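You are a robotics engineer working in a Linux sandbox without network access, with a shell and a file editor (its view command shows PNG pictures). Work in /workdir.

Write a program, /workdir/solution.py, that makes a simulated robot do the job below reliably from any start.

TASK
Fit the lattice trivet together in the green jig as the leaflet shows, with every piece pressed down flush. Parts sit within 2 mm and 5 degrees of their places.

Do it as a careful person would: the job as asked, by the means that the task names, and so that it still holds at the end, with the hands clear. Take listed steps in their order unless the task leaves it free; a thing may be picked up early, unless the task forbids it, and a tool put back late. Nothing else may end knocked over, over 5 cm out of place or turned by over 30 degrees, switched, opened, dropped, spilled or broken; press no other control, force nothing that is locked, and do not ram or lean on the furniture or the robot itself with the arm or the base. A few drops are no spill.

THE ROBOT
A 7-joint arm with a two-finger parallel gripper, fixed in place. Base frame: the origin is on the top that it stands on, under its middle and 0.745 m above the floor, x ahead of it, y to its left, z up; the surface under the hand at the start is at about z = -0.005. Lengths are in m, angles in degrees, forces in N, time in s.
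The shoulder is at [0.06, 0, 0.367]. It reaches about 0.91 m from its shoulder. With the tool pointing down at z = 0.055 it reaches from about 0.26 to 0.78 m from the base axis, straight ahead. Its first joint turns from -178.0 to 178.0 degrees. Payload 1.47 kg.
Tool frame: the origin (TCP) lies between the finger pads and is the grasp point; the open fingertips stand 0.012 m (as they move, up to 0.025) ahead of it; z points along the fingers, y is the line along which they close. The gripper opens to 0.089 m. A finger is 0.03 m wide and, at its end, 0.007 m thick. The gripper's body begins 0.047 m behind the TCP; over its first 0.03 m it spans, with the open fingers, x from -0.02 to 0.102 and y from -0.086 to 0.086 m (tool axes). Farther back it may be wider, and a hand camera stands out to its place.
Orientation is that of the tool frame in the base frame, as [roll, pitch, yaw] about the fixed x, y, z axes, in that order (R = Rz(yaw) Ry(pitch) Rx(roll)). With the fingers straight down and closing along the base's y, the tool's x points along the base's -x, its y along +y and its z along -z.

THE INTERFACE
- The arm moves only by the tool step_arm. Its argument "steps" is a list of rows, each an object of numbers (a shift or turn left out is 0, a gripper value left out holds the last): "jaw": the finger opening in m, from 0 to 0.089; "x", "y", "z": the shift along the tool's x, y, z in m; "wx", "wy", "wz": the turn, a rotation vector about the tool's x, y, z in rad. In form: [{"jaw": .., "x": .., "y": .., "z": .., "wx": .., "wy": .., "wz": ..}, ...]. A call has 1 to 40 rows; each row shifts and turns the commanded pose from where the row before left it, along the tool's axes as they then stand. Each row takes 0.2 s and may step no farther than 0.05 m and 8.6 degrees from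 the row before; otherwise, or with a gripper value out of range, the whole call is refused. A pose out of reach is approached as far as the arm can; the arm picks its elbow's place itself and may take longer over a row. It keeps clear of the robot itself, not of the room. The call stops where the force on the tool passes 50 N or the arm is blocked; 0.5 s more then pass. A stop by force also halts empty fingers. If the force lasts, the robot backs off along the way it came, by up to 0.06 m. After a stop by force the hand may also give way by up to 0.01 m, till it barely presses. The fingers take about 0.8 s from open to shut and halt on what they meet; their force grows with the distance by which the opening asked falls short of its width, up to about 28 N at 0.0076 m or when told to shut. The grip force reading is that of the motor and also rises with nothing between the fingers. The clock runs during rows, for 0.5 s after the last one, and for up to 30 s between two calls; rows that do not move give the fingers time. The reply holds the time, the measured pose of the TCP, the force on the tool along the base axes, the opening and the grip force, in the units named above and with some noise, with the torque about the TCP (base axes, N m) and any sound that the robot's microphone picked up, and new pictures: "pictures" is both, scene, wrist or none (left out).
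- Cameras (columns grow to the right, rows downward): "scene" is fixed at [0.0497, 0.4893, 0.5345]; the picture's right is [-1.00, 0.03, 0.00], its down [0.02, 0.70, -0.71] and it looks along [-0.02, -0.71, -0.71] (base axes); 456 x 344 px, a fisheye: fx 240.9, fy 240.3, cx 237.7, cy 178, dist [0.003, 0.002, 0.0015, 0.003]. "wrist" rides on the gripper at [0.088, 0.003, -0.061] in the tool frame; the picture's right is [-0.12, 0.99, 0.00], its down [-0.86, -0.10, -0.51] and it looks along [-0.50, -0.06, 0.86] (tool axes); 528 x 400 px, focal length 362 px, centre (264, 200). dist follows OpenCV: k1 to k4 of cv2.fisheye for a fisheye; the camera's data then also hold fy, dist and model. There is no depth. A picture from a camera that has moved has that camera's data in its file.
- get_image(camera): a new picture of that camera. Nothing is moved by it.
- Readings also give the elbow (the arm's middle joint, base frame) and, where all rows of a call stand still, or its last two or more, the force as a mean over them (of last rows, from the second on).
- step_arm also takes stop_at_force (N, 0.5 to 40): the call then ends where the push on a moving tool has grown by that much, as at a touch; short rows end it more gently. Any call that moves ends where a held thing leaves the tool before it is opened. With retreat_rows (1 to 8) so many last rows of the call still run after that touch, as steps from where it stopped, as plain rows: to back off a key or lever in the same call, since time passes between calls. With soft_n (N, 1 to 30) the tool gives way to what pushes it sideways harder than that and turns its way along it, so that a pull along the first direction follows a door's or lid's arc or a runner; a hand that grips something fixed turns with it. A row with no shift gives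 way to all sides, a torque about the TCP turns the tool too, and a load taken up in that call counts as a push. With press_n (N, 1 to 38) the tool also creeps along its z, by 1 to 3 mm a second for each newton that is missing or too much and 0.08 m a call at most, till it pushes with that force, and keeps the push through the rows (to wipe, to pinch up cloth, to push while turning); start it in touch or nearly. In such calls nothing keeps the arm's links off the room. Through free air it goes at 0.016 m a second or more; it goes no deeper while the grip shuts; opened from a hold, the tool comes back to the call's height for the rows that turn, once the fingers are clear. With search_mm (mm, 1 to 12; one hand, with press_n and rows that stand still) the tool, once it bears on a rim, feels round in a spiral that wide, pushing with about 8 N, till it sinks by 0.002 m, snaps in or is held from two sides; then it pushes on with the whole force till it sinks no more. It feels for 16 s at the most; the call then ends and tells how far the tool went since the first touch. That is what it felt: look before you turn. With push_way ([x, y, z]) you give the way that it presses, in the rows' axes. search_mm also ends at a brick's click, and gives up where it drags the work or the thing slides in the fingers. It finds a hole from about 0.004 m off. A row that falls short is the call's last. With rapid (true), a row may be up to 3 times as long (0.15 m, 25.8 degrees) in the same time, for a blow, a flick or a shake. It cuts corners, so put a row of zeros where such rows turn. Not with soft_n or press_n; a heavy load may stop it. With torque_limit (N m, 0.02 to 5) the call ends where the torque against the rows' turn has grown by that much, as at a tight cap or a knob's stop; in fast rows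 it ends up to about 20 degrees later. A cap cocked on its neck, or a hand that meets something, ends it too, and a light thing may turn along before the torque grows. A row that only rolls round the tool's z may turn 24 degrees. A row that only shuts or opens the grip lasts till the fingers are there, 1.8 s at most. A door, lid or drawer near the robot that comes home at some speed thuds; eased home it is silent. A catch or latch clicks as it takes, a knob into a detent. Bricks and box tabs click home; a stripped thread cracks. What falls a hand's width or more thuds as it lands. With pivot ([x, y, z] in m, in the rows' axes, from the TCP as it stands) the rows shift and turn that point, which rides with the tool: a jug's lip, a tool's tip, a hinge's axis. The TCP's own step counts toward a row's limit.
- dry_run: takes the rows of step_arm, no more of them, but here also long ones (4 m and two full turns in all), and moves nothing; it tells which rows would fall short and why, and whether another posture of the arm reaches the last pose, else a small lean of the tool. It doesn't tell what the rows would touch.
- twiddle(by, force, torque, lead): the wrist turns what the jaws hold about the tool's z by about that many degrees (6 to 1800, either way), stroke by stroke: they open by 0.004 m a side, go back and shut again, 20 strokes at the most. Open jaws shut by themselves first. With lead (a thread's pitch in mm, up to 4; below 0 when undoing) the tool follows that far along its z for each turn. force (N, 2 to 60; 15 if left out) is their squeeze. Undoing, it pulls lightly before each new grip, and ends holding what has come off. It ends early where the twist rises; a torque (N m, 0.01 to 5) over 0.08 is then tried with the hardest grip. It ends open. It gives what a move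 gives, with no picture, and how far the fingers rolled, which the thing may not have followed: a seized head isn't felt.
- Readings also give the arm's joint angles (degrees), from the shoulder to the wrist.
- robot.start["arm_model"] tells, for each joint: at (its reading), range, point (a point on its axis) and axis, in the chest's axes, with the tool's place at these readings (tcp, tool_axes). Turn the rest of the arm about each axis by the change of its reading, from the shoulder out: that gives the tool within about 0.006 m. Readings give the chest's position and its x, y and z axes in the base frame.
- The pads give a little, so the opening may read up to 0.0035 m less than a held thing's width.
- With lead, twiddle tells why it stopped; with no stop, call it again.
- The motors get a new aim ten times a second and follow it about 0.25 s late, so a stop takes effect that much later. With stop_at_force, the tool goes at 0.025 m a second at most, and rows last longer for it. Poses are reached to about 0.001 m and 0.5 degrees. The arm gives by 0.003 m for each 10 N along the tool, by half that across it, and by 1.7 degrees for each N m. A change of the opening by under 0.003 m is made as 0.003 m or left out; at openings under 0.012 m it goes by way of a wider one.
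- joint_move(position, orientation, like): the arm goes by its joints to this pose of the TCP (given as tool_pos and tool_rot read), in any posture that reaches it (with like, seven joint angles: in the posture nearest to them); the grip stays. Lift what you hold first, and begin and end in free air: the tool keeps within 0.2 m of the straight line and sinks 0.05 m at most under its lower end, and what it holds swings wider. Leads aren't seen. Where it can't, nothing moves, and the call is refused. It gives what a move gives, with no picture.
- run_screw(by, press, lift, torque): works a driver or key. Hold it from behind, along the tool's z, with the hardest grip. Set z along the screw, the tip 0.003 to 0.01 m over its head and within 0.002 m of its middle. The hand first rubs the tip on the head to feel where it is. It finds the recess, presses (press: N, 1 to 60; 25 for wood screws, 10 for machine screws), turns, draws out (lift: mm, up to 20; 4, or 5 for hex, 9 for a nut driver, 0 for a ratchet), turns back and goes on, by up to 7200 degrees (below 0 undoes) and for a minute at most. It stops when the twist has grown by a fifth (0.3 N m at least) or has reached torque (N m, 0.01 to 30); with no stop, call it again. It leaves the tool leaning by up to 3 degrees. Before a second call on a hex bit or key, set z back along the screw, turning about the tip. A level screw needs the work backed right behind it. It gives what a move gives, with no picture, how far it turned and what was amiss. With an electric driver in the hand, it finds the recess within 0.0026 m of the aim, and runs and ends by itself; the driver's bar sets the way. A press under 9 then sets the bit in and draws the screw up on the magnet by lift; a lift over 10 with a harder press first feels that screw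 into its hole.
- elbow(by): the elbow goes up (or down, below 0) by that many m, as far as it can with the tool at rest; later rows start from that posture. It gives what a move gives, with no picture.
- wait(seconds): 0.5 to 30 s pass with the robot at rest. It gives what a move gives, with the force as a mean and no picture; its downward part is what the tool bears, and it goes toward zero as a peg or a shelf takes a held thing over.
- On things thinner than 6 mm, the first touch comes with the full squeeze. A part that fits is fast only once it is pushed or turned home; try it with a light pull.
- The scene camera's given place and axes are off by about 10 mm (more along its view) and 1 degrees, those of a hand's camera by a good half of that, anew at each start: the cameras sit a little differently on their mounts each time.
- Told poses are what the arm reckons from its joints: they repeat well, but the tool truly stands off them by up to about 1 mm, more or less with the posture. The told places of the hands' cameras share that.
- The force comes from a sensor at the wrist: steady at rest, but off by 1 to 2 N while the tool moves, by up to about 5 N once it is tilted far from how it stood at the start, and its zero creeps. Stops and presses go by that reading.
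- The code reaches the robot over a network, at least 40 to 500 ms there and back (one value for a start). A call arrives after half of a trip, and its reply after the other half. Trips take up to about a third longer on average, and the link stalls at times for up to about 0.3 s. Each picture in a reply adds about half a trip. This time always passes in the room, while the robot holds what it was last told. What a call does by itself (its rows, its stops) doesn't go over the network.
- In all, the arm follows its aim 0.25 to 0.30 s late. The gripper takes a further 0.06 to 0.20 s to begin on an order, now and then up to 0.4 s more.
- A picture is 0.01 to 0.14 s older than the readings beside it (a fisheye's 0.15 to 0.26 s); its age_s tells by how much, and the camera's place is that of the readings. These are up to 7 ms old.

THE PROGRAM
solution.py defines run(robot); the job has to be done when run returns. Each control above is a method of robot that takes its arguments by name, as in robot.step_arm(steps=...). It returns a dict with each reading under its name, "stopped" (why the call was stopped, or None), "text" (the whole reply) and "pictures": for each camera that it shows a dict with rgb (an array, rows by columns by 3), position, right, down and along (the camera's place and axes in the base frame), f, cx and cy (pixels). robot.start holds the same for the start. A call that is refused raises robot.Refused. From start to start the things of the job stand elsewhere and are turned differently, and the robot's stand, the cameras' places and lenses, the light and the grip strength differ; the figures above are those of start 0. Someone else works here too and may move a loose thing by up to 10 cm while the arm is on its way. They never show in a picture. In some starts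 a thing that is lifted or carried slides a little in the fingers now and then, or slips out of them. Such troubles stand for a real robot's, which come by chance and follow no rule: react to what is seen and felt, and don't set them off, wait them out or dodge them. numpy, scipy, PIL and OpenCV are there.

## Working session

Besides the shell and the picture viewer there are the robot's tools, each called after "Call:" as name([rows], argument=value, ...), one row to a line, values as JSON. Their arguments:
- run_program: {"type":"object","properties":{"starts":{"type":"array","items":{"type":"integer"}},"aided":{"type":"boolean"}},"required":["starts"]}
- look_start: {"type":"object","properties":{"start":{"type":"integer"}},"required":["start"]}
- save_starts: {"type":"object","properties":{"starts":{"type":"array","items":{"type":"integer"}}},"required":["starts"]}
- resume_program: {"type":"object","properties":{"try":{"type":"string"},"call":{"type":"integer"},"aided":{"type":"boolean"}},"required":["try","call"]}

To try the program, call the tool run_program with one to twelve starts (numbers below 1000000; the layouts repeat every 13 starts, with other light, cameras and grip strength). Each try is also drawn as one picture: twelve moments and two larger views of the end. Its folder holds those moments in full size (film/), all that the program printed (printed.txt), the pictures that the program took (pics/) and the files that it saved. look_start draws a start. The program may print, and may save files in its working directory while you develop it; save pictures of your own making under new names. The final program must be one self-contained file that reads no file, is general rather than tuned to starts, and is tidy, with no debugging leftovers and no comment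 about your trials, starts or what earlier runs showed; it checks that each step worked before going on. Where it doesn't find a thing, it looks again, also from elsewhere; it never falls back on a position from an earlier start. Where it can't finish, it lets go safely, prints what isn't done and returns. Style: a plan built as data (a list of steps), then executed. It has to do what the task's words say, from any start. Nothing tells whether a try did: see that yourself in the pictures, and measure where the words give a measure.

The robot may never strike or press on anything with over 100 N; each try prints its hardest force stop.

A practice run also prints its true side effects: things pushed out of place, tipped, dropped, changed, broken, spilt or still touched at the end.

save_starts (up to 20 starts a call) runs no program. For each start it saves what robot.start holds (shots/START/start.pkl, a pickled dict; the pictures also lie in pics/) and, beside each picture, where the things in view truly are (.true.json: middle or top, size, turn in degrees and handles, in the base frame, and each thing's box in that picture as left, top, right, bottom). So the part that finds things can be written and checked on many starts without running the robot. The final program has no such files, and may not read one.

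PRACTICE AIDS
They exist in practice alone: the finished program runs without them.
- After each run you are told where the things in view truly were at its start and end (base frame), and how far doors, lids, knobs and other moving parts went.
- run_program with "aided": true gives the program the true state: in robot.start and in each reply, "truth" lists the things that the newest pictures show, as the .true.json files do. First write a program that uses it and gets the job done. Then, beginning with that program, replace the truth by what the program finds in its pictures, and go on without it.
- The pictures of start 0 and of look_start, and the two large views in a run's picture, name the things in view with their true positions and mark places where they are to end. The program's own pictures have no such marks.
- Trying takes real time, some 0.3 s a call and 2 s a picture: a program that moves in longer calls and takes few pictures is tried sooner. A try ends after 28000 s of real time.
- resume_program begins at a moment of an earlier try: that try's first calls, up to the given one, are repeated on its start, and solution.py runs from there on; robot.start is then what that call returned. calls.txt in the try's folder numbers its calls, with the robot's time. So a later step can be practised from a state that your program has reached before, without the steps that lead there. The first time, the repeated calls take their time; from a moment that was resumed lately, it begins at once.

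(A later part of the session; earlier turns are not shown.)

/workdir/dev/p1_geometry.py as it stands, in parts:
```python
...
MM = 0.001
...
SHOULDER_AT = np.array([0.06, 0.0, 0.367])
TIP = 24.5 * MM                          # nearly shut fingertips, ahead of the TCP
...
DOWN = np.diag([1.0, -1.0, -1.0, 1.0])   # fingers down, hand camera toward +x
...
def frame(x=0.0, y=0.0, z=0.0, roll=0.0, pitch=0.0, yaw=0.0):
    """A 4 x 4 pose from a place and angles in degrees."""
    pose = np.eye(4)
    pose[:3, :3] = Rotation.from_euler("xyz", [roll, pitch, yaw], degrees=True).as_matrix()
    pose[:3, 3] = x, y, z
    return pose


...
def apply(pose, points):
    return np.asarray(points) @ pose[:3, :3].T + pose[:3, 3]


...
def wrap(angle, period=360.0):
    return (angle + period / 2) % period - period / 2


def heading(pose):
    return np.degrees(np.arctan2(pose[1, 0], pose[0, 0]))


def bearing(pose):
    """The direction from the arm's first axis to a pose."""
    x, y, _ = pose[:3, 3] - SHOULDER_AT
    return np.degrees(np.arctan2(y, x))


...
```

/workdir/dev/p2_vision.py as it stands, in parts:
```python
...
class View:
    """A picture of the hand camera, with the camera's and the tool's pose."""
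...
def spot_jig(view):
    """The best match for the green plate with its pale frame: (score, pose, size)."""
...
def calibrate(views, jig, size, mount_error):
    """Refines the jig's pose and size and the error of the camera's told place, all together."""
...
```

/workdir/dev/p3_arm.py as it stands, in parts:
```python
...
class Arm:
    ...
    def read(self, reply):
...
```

```bash
cd /workdir && cat $(ls -d runs/* | tail -1)/out.txt
```

```text
big
8.8 [ 1.3 -0.5  0.5] | 10.0 [ 0.6 -0.4  0.6] | 11.3 [ 0.6 -0.4  0.6] | 12.5 [ 0.6 -0.4  0.5] | 13.8 [ 0.6 -0.4  0.6] | 15.0 [ 0.6 -0.4  0.6] [ 0.   0.3 -0. ]
16.3 [0.8 0.4 0.8] | 17.5 [0.3 0.1 0.8] | 18.7 [0.3 0.1 0.8] | 20.0 [0.3 0.1 0.8] | 21.2 [0.3 0.1 0.8] | 22.5 [0.3 0.1 0.8] [ 0.   0.3 -0. ]
24.0 [0.2 0.4 1. ] | 25.3 [ 0.7 -0.1  1.2] | 26.5 [ 0.7 -0.1  1.2] | 27.7 [ 0.7 -0.1  1.2] | 29.2 [ 0.7 -0.1  1.2] | 30.4 [ 0.7 -0.1  1.2] [ 0.   0.3 -0. ]
32.3 [-0.1 -0.2  0.3] | 33.5 [-0.2 -0.1  0.1] | 34.8 [-0.2 -0.1  0. ] | 36.0 [-0.2 -0.1  0. ] | 37.1 [-0.2 -0.1  0. ] | 38.4 [-0.2 -0.1  0. ] [-0.   0.3  0. ]
39.8 [ 0.7 -0.   0.6] | 41.0 [ 0.1 -0.2  0.8] | 42.3 [ 0.1 -0.3  0.8] | 43.5 [ 0.1 -0.2  0.8] | 44.7 [ 0.1 -0.2  0.8] | 45.9 [ 0.1 -0.2  0.8] [-0.   0.3  0. ]
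(0.0003, 0, 0)
46.9 [ 0.9 -0.3  0.5] | 48.1 [ 0.8 -0.2  0.5] | 49.3 [ 0.8 -0.2  0.5] [-0.   0.3  0. ]
50.3 [ 0.5 -0.2  0.5] | 51.5 [ 0.5 -0.2  0.5] | 52.8 [ 0.5 -0.2  0.5] [-0.   0.3  0. ]
53.7 [ 0.2 -0.3  0.5] | 55.0 [ 0.2 -0.2  0.5] | 56.2 [ 0.2 -0.2  0.5] [-0.   0.3  0. ]
57.1 [ 0.9 -0.6  0.7] | 58.4 [ 0.8 -0.5  0.5] | 59.7 [ 0.8 -0.5  0.5] [-0.   0.3  0. ]
60.7 [ 0.5 -0.5  0.5] | 62.0 [ 0.5 -0.5  0.5] | 63.2 [ 0.5 -0.5  0.5] [-0.   0.3  0. ]
64.1 [ 0.2 -0.5  0.5] | 65.3 [ 0.2 -0.5  0.5] | 66.6 [ 0.2 -0.5  0.5] [-0.   0.3  0. ]
(-0.0003, 0, 0)
67.5 [ 0.5 -0.5  0.5] | 68.7 [ 0.5 -0.5  0.5] | 70.0 [ 0.5 -0.5  0.5] [-0.   0.3  0. ]
71.0 [ 0.8 -0.5  0.5] | 72.2 [ 0.8 -0.5  0.5] | 73.5 [ 0.8 -0.5  0.5] [-0.   0.3  0. ]
74.5 [ 0.1 -0.   0.6] | 75.7 [ 0.1 -0.   0.6] | 76.9 [ 0.1 -0.   0.6] [-0.   0.3  0. ]
77.9 [ 0.4 -0.   0.6] | 79.2 [ 0.4 -0.   0.6] | 80.4 [ 0.4 -0.   0.6] [-0.   0.3  0. ]
81.3 [ 0.7 -0.   0.6] | 82.6 [ 0.7 -0.   0.6] | 83.8 [ 0.7 -0.   0.6] [-0.   0.3  0. ]
84.8 [ 1.  -0.   0.6] | 86.0 [ 1.  -0.   0.6] | 87.2 [ 1.  -0.   0.6] [-0.   0.3  0. ]
(0, 0.0003, 0)
88.2 [-0.1  0.6  0.2] | 89.5 [0.  0.5 0.3] | 90.7 [0.  0.5 0.3] [-0.   0.3  0. ]
91.7 [0.  0.2 0.3] | 93.0 [0.  0.2 0.3] | 94.2 [0.  0.2 0.3] [-0.   0.3  0. ]
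95.1 [ 0.  -0.1  0.3] | 96.4 [ 0.  -0.1  0.3] | 97.6 [ 0.  -0.1  0.3] [-0.   0.3  0. ]
98.6 [ 0.  -0.4  0.3] | 99.8 [ 0.  -0.4  0.3] | 101.0 [ 0.  -0.4  0.3] [-0.   0.3  0. ]
102.0 [-0.1  0.3  0.5] | 103.3 [-0.1  0.3  0.5] | 104.5 [-0.1  0.3  0.5] [-0.   0.3  0. ]
105.5 [-0.1 -0.   0.5] | 106.7 [-0.1 -0.   0.5] | 108.0 [-0.1 -0.   0.5] [-0.   0.3  0. ]
(0, 0, -0.0003)
108.9 [-0.1 -0.   0.8] | 110.1 [-0.1 -0.   0.8] | 111.4 [-0.1 -0.   0.8] [-0.   0.3  0. ]
112.3 [-0.1 -0.   1.1] | 113.6 [-0.1 -0.   1.1] | 114.8 [-0.1 -0.   1.1] [-0.   0.3  0. ]
115.7 [ 0.1 -0.   0.3] | 116.9 [0.  0.1 0.3] | 118.2 [0.1 0.1 0.3] [-0.   0.3  0. ]
119.2 [0.  0.1 0.6] | 120.4 [0.  0.1 0.6] | 121.6 [0.  0.1 0.6] [-0.   0.3  0. ]
122.6 [0.  0.1 0.9] | 123.8 [0.  0.1 0.9] | 125.1 [0.  0.1 0.9] [-0.   0.3  0. ]
126.0 [ 0.2 -0.2  0.2] | 127.3 [ 0.3 -0.1  0.3] | 128.6 [ 0.3 -0.1  0.3] [-0.   0.3  0. ]
(0, 0, -0.002)
129.5 [ 0.2 -0.1 -0.2] | 130.7 [ 0.4 -0.1  0.1] | 131.9 [ 0.4 -0.1  0.1] [-0.   0.3  0. ]
132.9 [-0.1 -0.1 -0. ] | 134.2 [ 0.1 -0.1  0.3] | 135.4 [ 0.1 -0.1  0.3] [-0.   0.3  0. ]
136.3 [ 0.3 -0.1  0.9] | 137.5 [ 0.3 -0.1  0.9] | 138.8 [ 0.3 -0.1  0.8] [-0.   0.3  0. ]
139.7 [ 0.5 -0.1  0.4] | 140.9 [ 0.5 -0.3  0.6] | 142.1 [ 0.5 -0.3  0.5] [-0.   0.3  0. ]
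143.1 [0.3 0.1 0.4] | 144.4 [ 0.2 -0.   0.4] | 145.6 [ 0.2 -0.1  0.4] [-0.   0.3  0. ]
146.6 [ 0.5 -0.1  0.6] | 147.8 [ 0.4 -0.2  0.6] | 149.1 [ 0.4 -0.2  0.6] [-0.   0.3  0. ]
saf
150.2 [ 0.6 -0.2  0.5] | 151.4 [ 0.6 -0.   0.8] | 152.6 [ 0.6 -0.1  0.8] | 153.8 [ 0.6 -0.1  0.8] [-0.   0.3  0. ]
154.9 [ 0.4  0.1 -0. ] | 156.1 [ 0.4 -0.1  0.3] | 157.3 [ 0.4 -0.1  0.3] | 158.6 [ 0.4 -0.1  0.3] [-0.   0.3  0. ]
159.7 [0.4 0.2 0.7] | 160.9 [0.4 0.2 0.5] | 162.2 [0.4 0.1 0.5] | 163.4 [0.4 0.1 0.5] [-0.   0.3  0. ]
saf small
164.4 [0.5 0.1 0.4] | 165.7 [ 0.5 -0.   0.5] | 166.9 [ 0.5 -0.   0.5] | 168.1 [ 0.5 -0.   0.5] [-0.   0.3  0. ]
169.1 [0.5 0.1 0.5] | 170.3 [0.5 0.1 0.6] | 171.6 [0.5 0.1 0.6] | 172.8 [0.5 0.1 0.6] [-0.   0.3  0. ]
173.7 [ 0.5 -0.2  0.4] | 174.9 [ 0.5 -0.2  0.4] | 176.1 [ 0.5 -0.2  0.4] | 177.3 [ 0.5 -0.2  0.4] [-0.   0.3  0. ]
jaw
180.1 [ 0.5 -0.2  0.3] | 181.3 [ 0.5 -0.2  0.3] | 182.6 [ 0.5 -0.2  0.3] [-0.   0.3  0. ]
184.8 [ 0.5 -0.2  0.3] | 186.1 [ 0.5 -0.2  0.3] | 187.3 [ 0.5 -0.2  0.3] [-0.   0.3  0. ]
189.6 [ 0.5 -0.2  0.3] | 190.8 [ 0.5 -0.2  0.3] | 192.1 [ 0.5 -0.2  0.3] [-0.   0.3  0. ]
clock: 193.7
tool_pos: [0.5604, 0.0523, 0.0504]
tool_rot: [180.0, -0.3, 0.0]
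ft_force: [-0.1, -0.5, -0.1]
mean force: [0.01, -0.49, -0.05]
torque: [0.1, -0.01, 0.02]
width: 0.0199
grip_force: 0.0
joint angles: [-14.9, 37.7, 19.6, 118.9, -26.7, 27.3, 24.8]
elbow: [0.276, -0.0391, 0.5689]
joints allow a turn about the tool's z of: [210.0, -220.0]
chest position: [-0.0, 0.0002, 0.3669]
chest axes: [[1.0, 0.0, 0.0], [0.0, 1.0, 0.0], [0.0, 0.0, 1.0]]
taken
```

```bash
cd /workdir && cat > /tmp/a.py <<'E'
exec(open('dev/p1_geometry.py').read());exec(open('dev/p2_vision.py').read())
import pickle
np.set_printoptions(suppress=True,precision=3,linewidth=200)
D=pickle.load(open('runs/009_start0/log.pkl','rb'))
last=None
for i,(t,k,T) in enumerate(D['log']):
    L=[x for x in T or [] if x['name']=='leaflet']
    s=str([(x['centre'],x['yaw'],x.get('tilt'),x['size']) for x in L])
    if s!=last: print(i+1,t,s)
    last=s
print(L, D['jig'])
for s in range(13):
    T=pickle.load(open(f'data/survey{s}.pkl','rb'))['log'][0]['truth']
    print(s,[(x['name'][:5],x['centre'][:2],x['yaw']) for x in T if x['name'] in('leaflet','long trivet strip')])
E
python3 /tmp/a.py
```

```text
1 look [([0.437, -0.553, 0.118], -175.0, 0, [0.39, 0.179, 0.247])]
6 pre_short []
8 hover_short [([0.437, -0.553, 0.118], -175.0, 0, [0.39, 0.179, 0.247])]
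12 pre_short []
14 hover_short [([0.437, -0.553, 0.118], -175.0, 0, [0.39, 0.179, 0.247])]
35 closed_long [([0.437, -0.556, 0.118], -176.0, 0, [0.39, 0.179, 0.247])]
[{'name': 'leaflet', 'centre': [0.437, -0.556, 0.118], 'size': [0.39, 0.179, 0.247], 'yaw': -176.0, 'tilt': 0, 'foot_top_z': [-0.005, 0.242]}] [[ 0.998 -0.068  0.     0.488]
 [ 0.068  0.998  0.    -0.347]
 [ 0.     0.     1.     0.007]
 [ 0.     0.     0.     1.   ]]
0 [('long ', [0.712, -0.344], 11.0), ('long ', [0.72, -0.389], 11.0), ('long ', [0.729, -0.434], 11.0), ('leafl', [0.437, -0.553], -175.0)]
1 [('long ', [0.742, -0.436], -33.0), ('long ', [0.717, -0.474], -33.0), ('long ', [0.692, -0.513], -33.0)]
2 [('long ', [0.622, -0.462], 21.0), ('long ', [0.638, -0.504], 21.0), ('long ', [0.654, -0.547], 21.0)]
3 [('long ', [0.678, -0.414], 6.0), ('long ', [0.683, -0.458], 6.0), ('long ', [0.688, -0.502], 6.0)]
4 [('long ', [0.406, 0.678], 77.0), ('long ', [0.448, 0.668], 77.0), ('long ', [0.49, 0.658], 77.0), ('leafl', [0.576, 0.354], -96.0)]
5 [('long ', [0.729, -0.269], 3.0), ('long ', [0.732, -0.311], 3.0), ('long ', [0.734, -0.354], 3.0)]
6 [('long ', [0.656, -0.481], -9.0), ('long ', [0.648, -0.528], -9.0), ('long ', [0.64, -0.575], -9.0)]
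7 [('long ', [0.816, 0.203], 14.0), ('long ', [0.826, 0.163], 14.0), ('long ', [0.837, 0.122], 14.0)]
8 [('long ', [0.776, -0.272], -11.0), ('long ', [0.767, -0.315], -11.0), ('long ', [0.758, -0.358], -11.0)]
9 [('long ', [0.699, -0.373], -9.0), ('long ', [0.692, -0.415], -9.0), ('long ', [0.685, -0.458], -9.0)]
10 [('long ', [0.764, -0.341], -6.0), ('long ', [0.759, -0.387], -6.0), ('long ', [0.755, -0.433], -6.0), ('leafl', [0.386, -0.545], 176.0)]
11 [('long ', [0.732, -0.312], 20.0), ('long ', [0.748, -0.355], 20.0), ('long ', [0.764, -0.398], 20.0)]
12 [('long ', [0.743, -0.214], 17.0), ('long ', [0.756, -0.257], 17.0), ('long ', [0.769, -0.299], 17.0), ('leafl', [0.45, -0.454], -173.0)]
```

View /workdir/runs/009_start0/film.png

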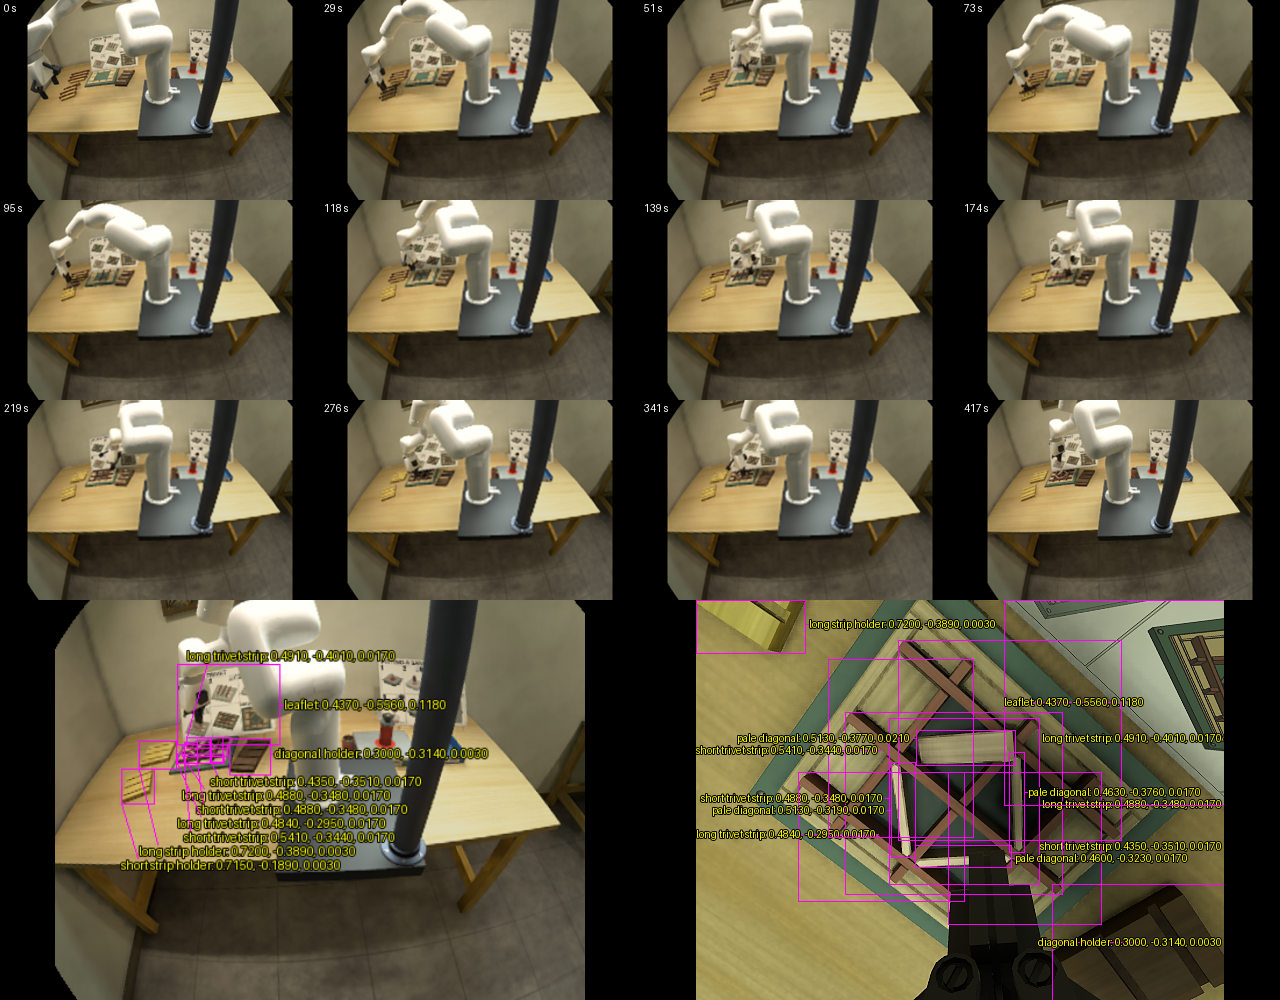

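```bash
cd /workdir && cat > dev/t4.py <<'E'
exec(open('dev/p1_geometry.py').read());exec(open('dev/p2_vision.py').read())
import pickle,os
np.set_printoptions(suppress=True,precision=3,linewidth=200)
def mk(r,me): return View(r['pictures']['wrist'],frame(*r['tool_pos'],*r['tool_rot']),r['width'],me)
if not os.path.exists('data/cal.pkl'):
    C={}
    for s in range(13):
        L=pickle.load(open(f'data/survey{s}.pkl','rb'))['log']
        me=np.eye(4);V=[mk(L[0],me)];sc,jig,size=spot_jig(V[0])
        for ks in ([],[2],[3],[4,5,6],[7,8]):
            V+=[mk(L[k],me) for k in ks]
            jig,size,me,sup=calibrate(V,jig,size,me)
        if apply(inv(jig),SHOULDER_AT)[1]<0: jig=jig@frame(yaw=180)
        T={}
        for r in L:
            for t in r['truth']: T[(t['name'],tuple(np.round(t['centre'],2)))]=t
        C[s]=(jig,size,me,list(T.values()))
    pickle.dump(C,open('data/cal.pkl','wb'))
C=pickle.load(open('data/cal.pkl','rb'))
def wrist_reach(tool):
    d=apply(inv(tool),SHOULDER_AT)-[0,0,-0.247]
    return np.hypot(np.hypot(d[0],d[1])-0.076,d[2])
body=np.array([[x,y,z] for x,z in ((-.02,-.047),(.04,-.047),(-.04,-.077),(-.04,-.12),(-.04,-.16)) for y in np.linspace(-.075,.075,7)])
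if __name__=='__main__':
  for s,(jig,size,me,T) in C.items():
    lf=min([t for t in T if t['name']=='leaflet'],key=lambda t:norm(t['centre']-jig[:3,3]))
    Lf=frame(*lf['centre'],yaw=lf['yaw']);r=inv(jig)@Lf
    if abs(heading(r))>90: Lf=Lf@frame(yaw=180)
    print(s,'size %.2f'%size,'leaflet',r[:3,3],round(heading(inv(jig)@Lf)),lf['size'])
    a,b,c=np.array(lf['size'])/2
    P=apply(Lf,[[u*a,-v*b,v*c] for u in np.linspace(-1,1,60) for v in np.linspace(-1,1,60)])
    for t in T:
        if t['name']!='long trivet strip': continue
        p=frame(*t['centre'][:2],t['foot_top_z'][1],yaw=t['yaw'])
        if abs(wrap(heading(p)-bearing(p)))>90: p=p@frame(yaw=180)
        o=''
        for off in (26,-26,-76):
            for lean in range(0,60,2):
                G=p@frame(x=off*MM*size,z=-7*MM)@frame(pitch=-lean)@DOWN@frame(z=-TIP)
                if wrist_reach(G)<0.64: break
            cl=norm(apply(G,body)[:,None]-P,axis=2).min()
            o+='  | %d: lean %d reach %.3f clear %.3f'%(off,lean,wrist_reach(G),cl)
        print('   ',(inv(jig)@p)[:2,3],round(heading(inv(jig)@p)),o)
E
OMP_NUM_THREADS=1 python3 dev/t4.py
```

```text
0 size 1.01 leaflet [-0.064 -0.202  0.111] 1 [0.39, 0.179, 0.247]
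    [ 0.224 -0.011] 7   | 26: lean 16 reach 0.634 clear 0.101  | -26: lean 2 reach 0.639 clear 0.088  | -76: lean 0 reach 0.608 clear 0.064
    [ 0.229 -0.056] 7   | 26: lean 26 reach 0.640 clear 0.064  | -26: lean 12 reach 0.638 clear 0.045  | -76: lean 0 reach 0.639 clear 0.029
    [ 0.235 -0.102] 7   | 26: lean 54 reach 0.639 clear 0.004  | -26: lean 26 reach 0.639 clear 0.011  | -76: lean 12 reach 0.639 clear 0.004
1 size 1.02 leaflet [-0.073 -0.214  0.111] 3 [0.393, 0.18, 0.248]
    [ 0.304 -0.015] -29   | 26: lean 38 reach 0.637 clear 0.133  | -26: lean 18 reach 0.638 clear 0.136  | -76: lean 6 reach 0.635 clear 0.135
    [ 0.281 -0.054] -29   | 26: lean 38 reach 0.637 clear 0.094  | -26: lean 18 reach 0.639 clear 0.097  | -76: lean 6 reach 0.635 clear 0.097
    [ 0.258 -0.095] -29   | 26: lean 40 reach 0.638 clear 0.053  | -26: lean 20 reach 0.636 clear 0.056  | -76: lean 6 reach 0.640 clear 0.059
2 size 1.02 leaflet [-0.172 -0.213  0.119] -2 [0.415, 0.19, 0.262]
    [ 0.198 -0.021] 27   | 26: lean 16 reach 0.637 clear 0.177  | -26: lean 2 reach 0.640 clear 0.153  | -76: lean 0 reach 0.622 clear 0.108
    [ 0.218 -0.061] 27   | 26: lean 58 reach 0.654 clear 0.065  | -26: lean 36 reach 0.639 clear 0.069  | -76: lean 16 reach 0.640 clear 0.078
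    [ 0.239 -0.102] 27   | 26: lean 58 reach 0.697 clear 0.064  | -26: lean 58 reach 0.686 clear 0.014  | -76: lean 58 reach 0.680 clear 0.008
3 size 0.97 leaflet [-0.121 -0.208  0.116] 3 [0.401, 0.184, 0.253]
    [ 0.22  -0.018] 7   | 26: lean 18 reach 0.635 clear 0.127  | -26: lean 4 reach 0.640 clear 0.108  | -76: lean 0 reach 0.617 clear 0.080
    [ 0.226 -0.062] 7   | 26: lean 30 reach 0.638 clear 0.080  | -26: lean 16 reach 0.636 clear 0.072  | -76: lean 4 reach 0.636 clear 0.049
    [ 0.231 -0.105] 7   | 26: lean 58 reach 0.644 clear 0.011  | -26: lean 30 reach 0.640 clear 0.021  | -76: lean 16 reach 0.639 clear 0.015
4 size 0.96 leaflet [-0.041 -0.211  0.111] -3 [0.39, 0.179, 0.246]
    [ 0.275 -0.026] -10   | 26: lean 20 reach 0.635 clear 0.110  | -26: lean 6 reach 0.640 clear 0.101  | -76: lean 0 reach 0.620 clear 0.095
    [ 0.267 -0.069] -10   | 26: lean 24 reach 0.634 clear 0.072  | -26: lean 10 reach 0.636 clear 0.066  | -76: lean 0 reach 0.632 clear 0.060
    [ 0.259 -0.111] -10   | 26: lean 28 reach 0.638 clear 0.038  | -26: lean 14 reach 0.636 clear 0.033  | -76: lean 2 reach 0.638 clear 0.025
5 size 0.95 leaflet [-0.098 -0.211  0.118] -3 [0.415, 0.19, 0.262]
    [0.235 0.034] -3   | 26: lean 10 reach 0.633 clear 0.163  | -26: lean 0 reach 0.628 clear 0.146  | -76: lean 0 reach 0.586 clear 0.132
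    [ 0.233 -0.008] -3   | 26: lean 14 reach 0.639 clear 0.129  | -26: lean 2 reach 0.640 clear 0.115  | -76: lean 0 reach 0.607 clear 0.098
    [ 0.23  -0.051] -3   | 26: lean 22 reach 0.636 clear 0.089  | -26: lean 8 reach 0.639 clear 0.082  | -76: lean 0 reach 0.629 clear 0.064
6 size 1.05 leaflet [-0.113 -0.202  0.113] -2 [0.4, 0.184, 0.253]
    [ 0.297 -0.067] -3   | 26: lean 24 reach 0.637 clear 0.149  | -26: lean 10 reach 0.635 clear 0.131  | -76: lean 0 reach 0.627 clear 0.103
    [ 0.294 -0.115] -3   | 26: lean 36 reach 0.637 clear 0.096  | -26: lean 18 reach 0.636 clear 0.098  | -76: lean 4 reach 0.639 clear 0.078
    [ 0.291 -0.163] -3   | 26: lean 58 reach 0.645 clear 0.052  | -26: lean 30 reach 0.636 clear 0.047  | -76: lean 14 reach 0.637 clear 0.044
7 size 0.93 leaflet [-0.071 -0.215  0.113] -4 [0.393, 0.18, 0.248]
    [ 0.239 -0.022] -26   | 26: lean 26 reach 0.636 clear 0.105  | -26: lean 12 reach 0.637 clear 0.111  | -76: lean 2 reach 0.633 clear 0.114
    [ 0.221 -0.059] -26   | 26: lean 26 reach 0.637 clear 0.071  | -26: lean 12 reach 0.637 clear 0.078  | -76: lean 2 reach 0.633 clear 0.079
    [ 0.203 -0.098] -26   | 26: lean 28 reach 0.635 clear 0.034  | -26: lean 14 reach 0.633 clear 0.046  | -76: lean 2 reach 0.637 clear 0.044
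8 size 0.98 leaflet [-0.088 -0.213  0.115] 1 [0.399, 0.183, 0.252]
    [0.26  0.008] -17   | 26: lean 20 reach 0.640 clear 0.141  | -26: lean 8 reach 0.635 clear 0.132  | -76: lean 0 reach 0.622 clear 0.126
    [ 0.246 -0.034] -17   | 26: lean 24 reach 0.636 clear 0.101  | -26: lean 10 reach 0.636 clear 0.095  | -76: lean 0 reach 0.631 clear 0.090
    [ 0.232 -0.076] -17   | 26: lean 28 reach 0.636 clear 0.062  | -26: lean 12 reach 0.640 clear 0.059  | -76: lean 2 reach 0.634 clear 0.054
9 size 0.95 leaflet [-0.108 -0.219  0.115] 0 [0.401, 0.184, 0.253]
    [ 0.242 -0.003] -9   | 26: lean 14 reach 0.636 clear 0.148  | -26: lean 2 reach 0.638 clear 0.135  | -76: lean 0 reach 0.602 clear 0.117
    [ 0.235 -0.045] -9   | 26: lean 18 reach 0.640 clear 0.114  | -26: lean 6 reach 0.638 clear 0.102  | -76: lean 0 reach 0.620 clear 0.083
    [ 0.227 -0.088] -9   | 26: lean 26 reach 0.636 clear 0.076  | -26: lean 12 reach 0.637 clear 0.063  | -76: lean 2 reach 0.633 clear 0.048
10 size 1.02 leaflet [-0.114 -0.196  0.112] -6 [0.389, 0.178, 0.246]
    [ 0.27  -0.003] -8   | 26: lean 28 reach 0.635 clear 0.155  | -26: lean 12 reach 0.638 clear 0.145  | -76: lean 0 reach 0.638 clear 0.130
    [ 0.264 -0.049] -8   | 26: lean 34 reach 0.640 clear 0.117  | -26: lean 18 reach 0.635 clear 0.106  | -76: lean 6 reach 0.633 clear 0.093
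    [ 0.259 -0.095] -8   | 26: lean 50 reach 0.639 clear 0.052  | -26: lean 24 reach 0.639 clear 0.071  | -76: lean 12 reach 0.633 clear 0.055
11 size 1.02 leaflet [-0.056 -0.223  0.114] 0 [0.402, 0.184, 0.254]
    [ 0.232 -0.018] 13   | 26: lean 18 reach 0.636 clear 0.107  | -26: lean 4 reach 0.639 clear 0.094  | -76: lean 0 reach 0.617 clear 0.069
    [ 0.243 -0.062] 13   | 26: lean 34 reach 0.640 clear 0.058  | -26: lean 18 reach 0.638 clear 0.046  | -76: lean 6 reach 0.636 clear 0.032
    [ 0.254 -0.107] 13   | 26: lean 58 reach 0.660 clear 0.002  | -26: lean 44 reach 0.639 clear 0.004  | -76: lean 24 reach 0.637 clear 0.002
12 size 0.99 leaflet [-0.074 -0.204  0.117] 2 [0.41, 0.188, 0.259]
    [0.241 0.007] 12   | 26: lean 8 reach 0.637 clear 0.136  | -26: lean 0 reach 0.624 clear 0.110  | -76: lean 0 reach 0.585 clear 0.077
    [ 0.249 -0.037] 12   | 26: lean 16 reach 0.638 clear 0.108  | -26: lean 4 reach 0.637 clear 0.082  | -76: lean 0 reach 0.613 clear 0.053
    [ 0.258 -0.081] 12   | 26: lean 28 reach 0.637 clear 0.063  | -26: lean 14 reach 0.635 clear 0.056  | -76: lean 2 reach 0.636 clear 0.029
```

```bash
cd /workdir && cat runs/007_start2/solution.py | tail -50; cat dev/r1.py | head -30
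```

```text
    X,Y=np.meshgrid(xs,ys)
    m=proj(w,np.stack([X,Y,0*X+0.005],-1)).astype(np.float32)
    rgb=cv2.GaussianBlur(w['rgb'].astype(np.float32),(0,0),0.8)+8
    g=np.log(rgb[...,1]/rgb[...,0])
    top=cv2.remap(g,m,None,cv2.INTER_LINEAR,borderMode=cv2.BORDER_REPLICATE)
    ok=cv2.remap(np.ones_like(g),m,None,cv2.INTER_NEAREST)>0
    top[~ok]=np.median(top[ok]) if ok.any() else 0
    top+=np.random.default_rng(0).normal(0,0.03,top.shape).astype(np.float32)
    best=(-1,)
    n=int(0.175/cell);u,v=np.meshgrid(np.arange(-n,n+1)*cell,np.arange(-n,n+1)*cell)
    for s in (0.9,0.97,1.04):
      for a in np.radians(np.arange(0,180,5)):
        x=np.abs(u*np.cos(a)+v*np.sin(a))/s;y=np.abs(-u*np.sin(a)+v*np.cos(a))/s
        inside=lambda p,q:(x<p)&(y<q)
        T=(inside(.116,.097)&~inside(.1005,.082)|inside(.056,.056)).astype(np.float32)
        M=inside(.128,.109).astype(np.float32)
        T=(T-T.sum()/M.sum())*M
        num=cv2.filter2D(top,-1,T);s1=cv2.filter2D(top,-1,M);s2=cv2.filter2D(top*top,-1,M)
        c=num/np.sqrt((s2-s1*s1/M.sum())*(T*T).sum())
        j=np.unravel_index(c.argmax(),c.shape)
        if c[j]>best[0]: best=(float(c[j]),X[j],Y[j],np.degrees(a),s)
    return best
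def run(robot):
    a=Arm(robot)
    b=bearing(a.last['tool_pos']);AX=np.array([0.06,0,0])
    import sys; sys.stdout=open('out.txt','w')
    p,R=pose(a.last);a.go(AX+0.38*uv(b)+[0,0,0.36],R)
    j=a.last['joint angles'][6]
    a.last=robot.step_arm(steps=[dict(wz=float(-np.radians(j)/10))]*10)
    print(a.last['text'])
    for db in (0,-40,40):
        r=a.go(AX+0.38*uv(b+db)+[0,0,0.40],down(b+db,45),pictures='wrist')
        f=find_jig(r['pictures']['wrist']);print(f)
        if f[0]>0.65: break
    J=np.array([f[1],f[2],0]);b=bearing(J)
    r=a.look(J,b,35,0.55)
    f=find_jig(r['pictures']['wrist']);print(f)
    J=np.array([f[1],f[2],0]);b=bearing(J);ja=b+wrap(f[3]-b,180)
    T=r['truth']
    a.log=a.log[-1:]
    a.look(J+0.19*uv(ja-90)-0.05*uv(ja)+[0,0,0.10],ja-80,55,0.40)
    for dy,l,d in ((0,30,0.28),(-80,5,0.26),(0,0,0.24),(80,5,0.26),(150,0,0.26)):
        a.look(J,b+dy,l,d)
    a.go(J+[0,0,0.06],down(ja+90),pictures='wrist')
    a.go(J+[0,0,0.06],down(ja),pictures='wrist')
    a.go(J+[0,0,0.16],down(ja))
    for n in ('long trivet strip','short trivet strip','pale diagonal'):
        L=[t for t in T if t['name']==n];c=np.mean([t['centre'] for t in L],0)
        a.look(c,bearing(c),35 if n[0]!='p' else 25,0.25)
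    pickle.dump(dict(log=a.log,jig=f,start=robot.start),open('log.pkl','wb'))
import pickle,numpy as np,cv2
L=pickle.load(open('runs/003_start0/log.pkl','rb'))
print(L[0].keys()); print([t['name'] for t in L[0]['truth']])
def proj(w,P):
    d=P-w['position'];z=d@w['along']
    return np.stack([w['cx']+w['f']*(d@w['right'])/z,w['cy']+w['f']*(d@w['down'])/z],-1)
out=[]
for i in (0,9):
    w=L[i]['pictures']['wrist']
    a=np.radians(5.0)
    u,v=np.meshgrid(np.arange(-450,450)*0.0003,-np.arange(-400,400)*0.0003)
    P=np.stack([0.487+u*np.cos(a)-v*np.sin(a),-0.348+u*np.sin(a)+v*np.cos(a),0*u+0.012],-1)
    m=proj(w,P).astype(np.float32)
    out.append(cv2.remap(w['rgb'],m,None,cv2.INTER_CUBIC))
cv2.imwrite('pics/m.png',np.hstack(out)[:,:,::-1])
print(w['position'],w['right'])
```

```bash
cd /workdir && python3 - <<'E'
import pickle,cv2,numpy as np
ims=[]
for s in range(12):
    r=pickle.load(open(f'data/survey{s}.pkl','rb'))['log'][0]
    ims.append(cv2.resize(r['pictures']['wrist']['rgb'][...,::-1],(396,300),interpolation=cv2.INTER_AREA));print(s,r['tool_pos'],r['tool_rot'],r['joint angles'])
cv2.imwrite('/tmp/m.png',np.vstack([np.hstack(ims[i:i+4]) for i in (0,4,8)]))
E
```

```text
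0 [0.405, -0.3265, 0.4471] [179.9, -34.6, -39.2] [-14.6, -27.8, -26.2, 134.8, -17.7, 36.6, 8.4]
1 [0.362, -0.3604, 0.4483] [179.9, -34.9, -46.7] [-2.9, -35.1, -40.3, 134.3, -35.7, 41.9, 22.4]
2 [0.3851, -0.3936, 0.4517] [179.9, -35.0, -49.3] [-91.9, -22.8, 36.9, 128.2, 26.2, 37.2, -20.0]
3 [0.39, -0.3189, 0.4467] [180.0, -34.8, -44.3] [-7.4, -33.4, -31.2, 136.7, -30.6, 40.4, 22.8]
4 [0.3536, 0.3264, 0.4494] [-179.8, -35.1, 52.2] [23.8, -34.8, 19.6, 140.0, 25.5, 40.2, -23.5]
5 [0.4676, -0.2663, 0.449] [-179.8, -34.8, -36.9] [-16.9, -23.2, -14.0, 133.1, -14.4, 35.4, 14.5]
6 [0.3598, -0.3302, 0.4494] [180.0, -35.0, -51.4] [-8.5, -37.1, -31.7, 137.8, -36.7, 44.0, 30.9]
7 [0.5184, 0.0746, 0.448] [-179.4, -35.0, 6.8] [-20.7, -30.6, 26.4, 136.6, 22.9, 37.6, -14.3]
8 [0.4661, -0.2617, 0.4533] [-179.8, -34.8, -34.3] [3.1, -27.6, -31.1, 132.3, -26.6, 39.0, 20.8]
9 [0.392, -0.3367, 0.4485] [179.8, -34.7, -42.1] [-17.0, -28.2, -25.5, 135.0, -18.7, 36.9, 10.2]
10 [0.4296, -0.3014, 0.4454] [179.8, -34.9, -38.6] [-77.4, -29.6, 33.3, 134.3, 29.5, 38.5, -22.0]
11 [0.406, -0.2432, 0.4453] [-180.0, -35.1, -35.6] [-3.6, -40.5, -26.0, 142.5, -30.7, 42.5, 23.3]
```

View /tmp/m.png

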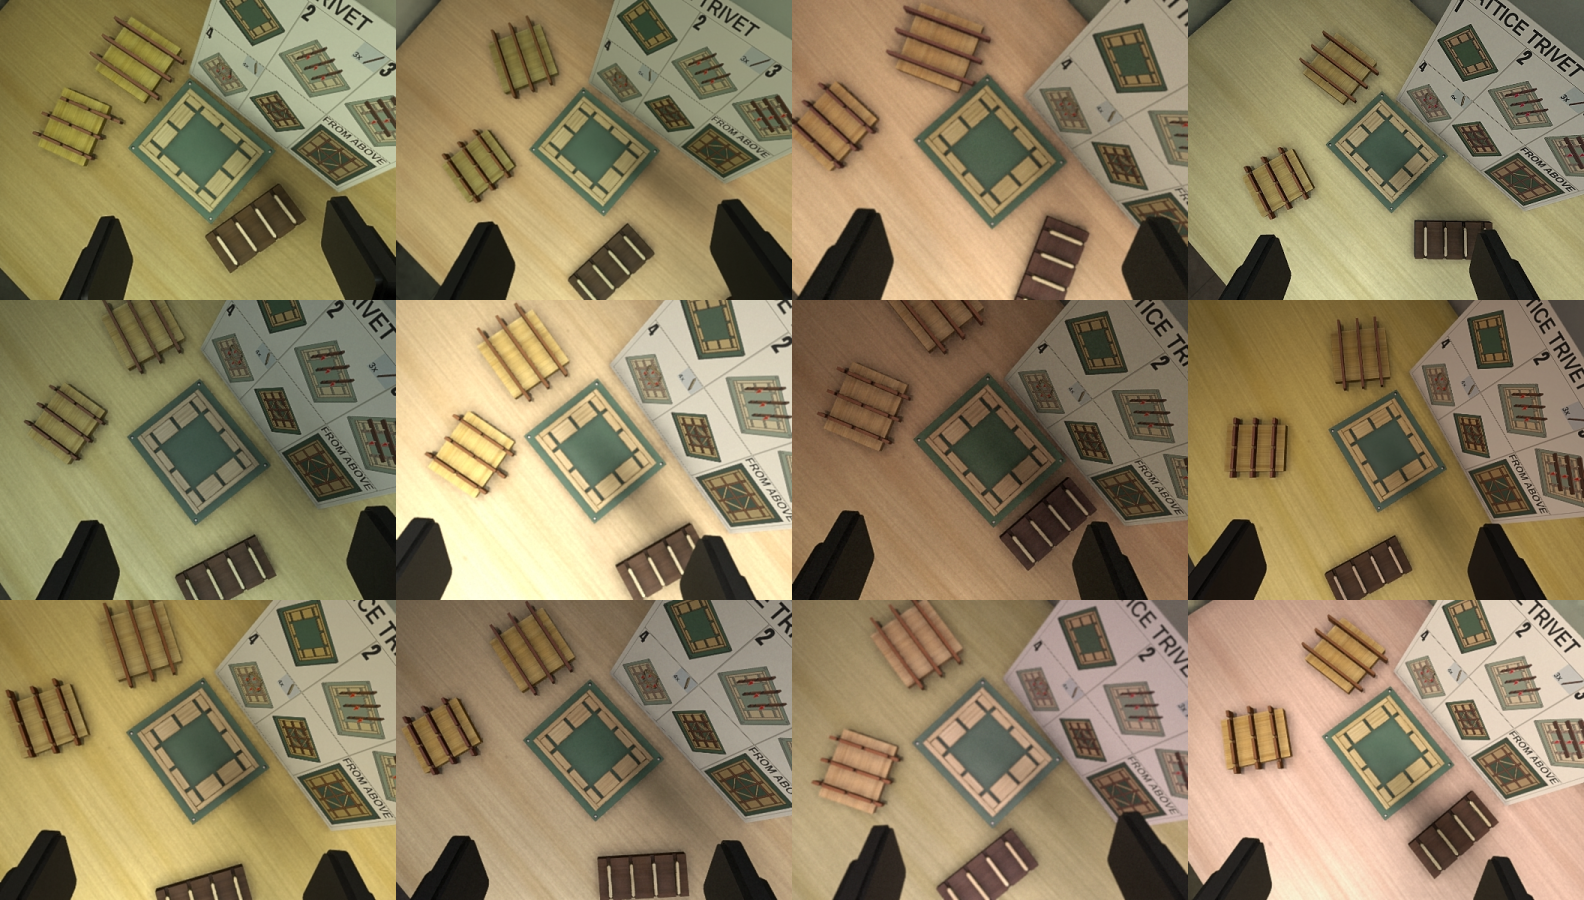

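```bash
cd /workdir && cat > dev/t5.py <<'E'
__name__='x';exec(open('dev/t4.py').read())
import sys
def rect(p,a,b):
    u=np.linspace(-1,1,40);return apply(p,[[x*a,y*b,0] for x in u for y in (-1,1)]+[[x*a,y*b,0] for y in u for x in (-1,1)])[:,:2]
for s,(jig,size,me,T) in C.items():
    lf=min([t for t in T if t['name']=='leaflet'],key=lambda t:norm(t['centre']-jig[:3,3]))
    Lf=frame(*lf['centre'],yaw=lf['yaw']);r=inv(jig)@Lf
    if abs(heading(r))>90: Lf=Lf@frame(yaw=180)
    a,b,c=np.array(lf['size'])/2
    P=apply(Lf,[[u*a,-v*b,v*c] for u in np.linspace(-1,1,60) for v in np.linspace(-1,1,60)])
    S=[]
    for t in T:
        if t['name']!='long trivet strip': continue
        p=frame(*t['centre'][:2],t['foot_top_z'][1],yaw=t['yaw'])
        if abs(wrap(heading(p)-bearing(p)))>90: p=p@frame(yaw=180)
        S.append(p)
    sh=[frame(*t['centre'],yaw=t['yaw']) for t in T if t['name']=='short strip holder'][0]
    m=S[1];skew=wrap(bearing(m)-heading(m));o=''
    for d,tn in ((0,0),(.032,0),(.032,skew/5),(.032,skew/3.5)):
        M=frame(*(jig[:3,1]*d))@m@frame(yaw=tn)@inv(m);p=M@S[2];o+=' ||'
        for off in (-26,-76):
            for lean in range(0,60,2):
                G=p@frame(x=off*MM*size,z=-7*MM)@frame(pitch=-lean)@DOWN@frame(z=-TIP)
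                if wrist_reach(G)<0.64: break
            o+=' %2d/%3d'%(lean,1e3*norm(apply(G,body)[:,None]-P,axis=2).min())
        R=np.vstack([rect(M@m,.065*size,.068*size)]+[rect(M@q,.088*size,.003) for q in S])
        o+=' sh %3d jig %3d'%(1e3*norm(R[:,None]-rect(sh,.055*size,.068*size),axis=2).min(),1e3*norm(R[:,None]-rect(jig,.114*size,.096*size),axis=2).min())
    print('%2d'%s,'%4d'%skew,o)
E
OMP_NUM_THREADS=1 python3 dev/t5.py
```

```text
 0  -41  || 26/ 11 12/  4 sh  47 jig  19 || 18/ 30  4/ 19 sh  15 jig  19 || 12/ 38  0/ 26 sh  13 jig  23 || 12/ 38  0/ 31 sh  11 jig  20
 1   -2  || 20/ 55  6/ 59 sh  97 jig  62 || 14/ 79  2/ 84 sh  67 jig  62 || 14/ 79  2/ 85 sh  67 jig  62 || 14/ 80  2/ 86 sh  67 jig  62
 2  -62  || 58/ 13 58/  8 sh  97 jig   1 || 58/ 27 58/  3 sh  65 jig   0 || 24/ 97 12/ 82 sh  75 jig   3 || 20/103  6/ 82 sh  80 jig   5
 3  -42  || 30/ 20 16/ 14 sh 158 jig  23 || 20/ 62  8/ 40 sh 127 jig  23 || 14/ 64  4/ 43 sh 118 jig  28 || 14/ 60  2/ 48 sh 115 jig  25
 4  -17  || 14/ 33  2/ 25 sh  95 jig  66 || 10/ 54  0/ 51 sh  64 jig  65 ||  8/ 55  0/ 56 sh  63 jig  64 ||  8/ 55  0/ 58 sh  62 jig  63
 5  -27  ||  8/ 81  0/ 64 sh  68 jig  38 ||  4/104  0/ 88 sh  37 jig  38 ||  2/103  0/ 95 sh  34 jig  35 ||  2/103  0/ 98 sh  33 jig  33
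 6  -32  || 30/ 47 14/ 44 sh  79 jig  82 || 20/ 83  8/ 66 sh  49 jig  81 || 16/ 88  4/ 63 sh  47 jig  75 || 16/ 85  2/ 64 sh  46 jig  73
 7   -1  || 14/ 46  2/ 44 sh 145 jig  22 || 10/ 72  0/ 67 sh 114 jig  22 || 10/ 72  0/ 68 sh 114 jig  22 || 10/ 72  0/ 68 sh 114 jig  22
 8  -13  || 12/ 58  2/ 53 sh  90 jig  37 ||  8/ 81  0/ 79 sh  59 jig  37 ||  8/ 82  0/ 83 sh  56 jig  36 ||  8/ 82  0/ 85 sh  55 jig  36
 9  -24  || 12/ 62  2/ 48 sh 118 jig  36 ||  6/ 91  0/ 71 sh  86 jig  36 ||  6/ 88  0/ 75 sh  84 jig  33 ||  4/ 89  0/ 78 sh  82 jig  33
10  -22  || 24/ 70 12/ 54 sh 120 jig  52 || 18/ 94  6/ 81 sh  92 jig  52 || 16/ 96  4/ 83 sh  91 jig  49 || 16/ 96  4/ 84 sh  90 jig  48
11  -47  || 44/  3 24/  2 sh 121 jig  27 || 26/ 31 12/ 23 sh  90 jig  27 || 18/ 41  6/ 30 sh  91 jig  33 || 16/ 46  4/ 36 sh  90 jig  36
12  -37  || 14/ 55  2/ 28 sh  62 jig  41 ||  8/ 77  0/ 49 sh  30 jig  41 ||  6/ 71  0/ 46 sh  34 jig  46 ||  4/ 72  0/ 45 sh  36 jig  48
```

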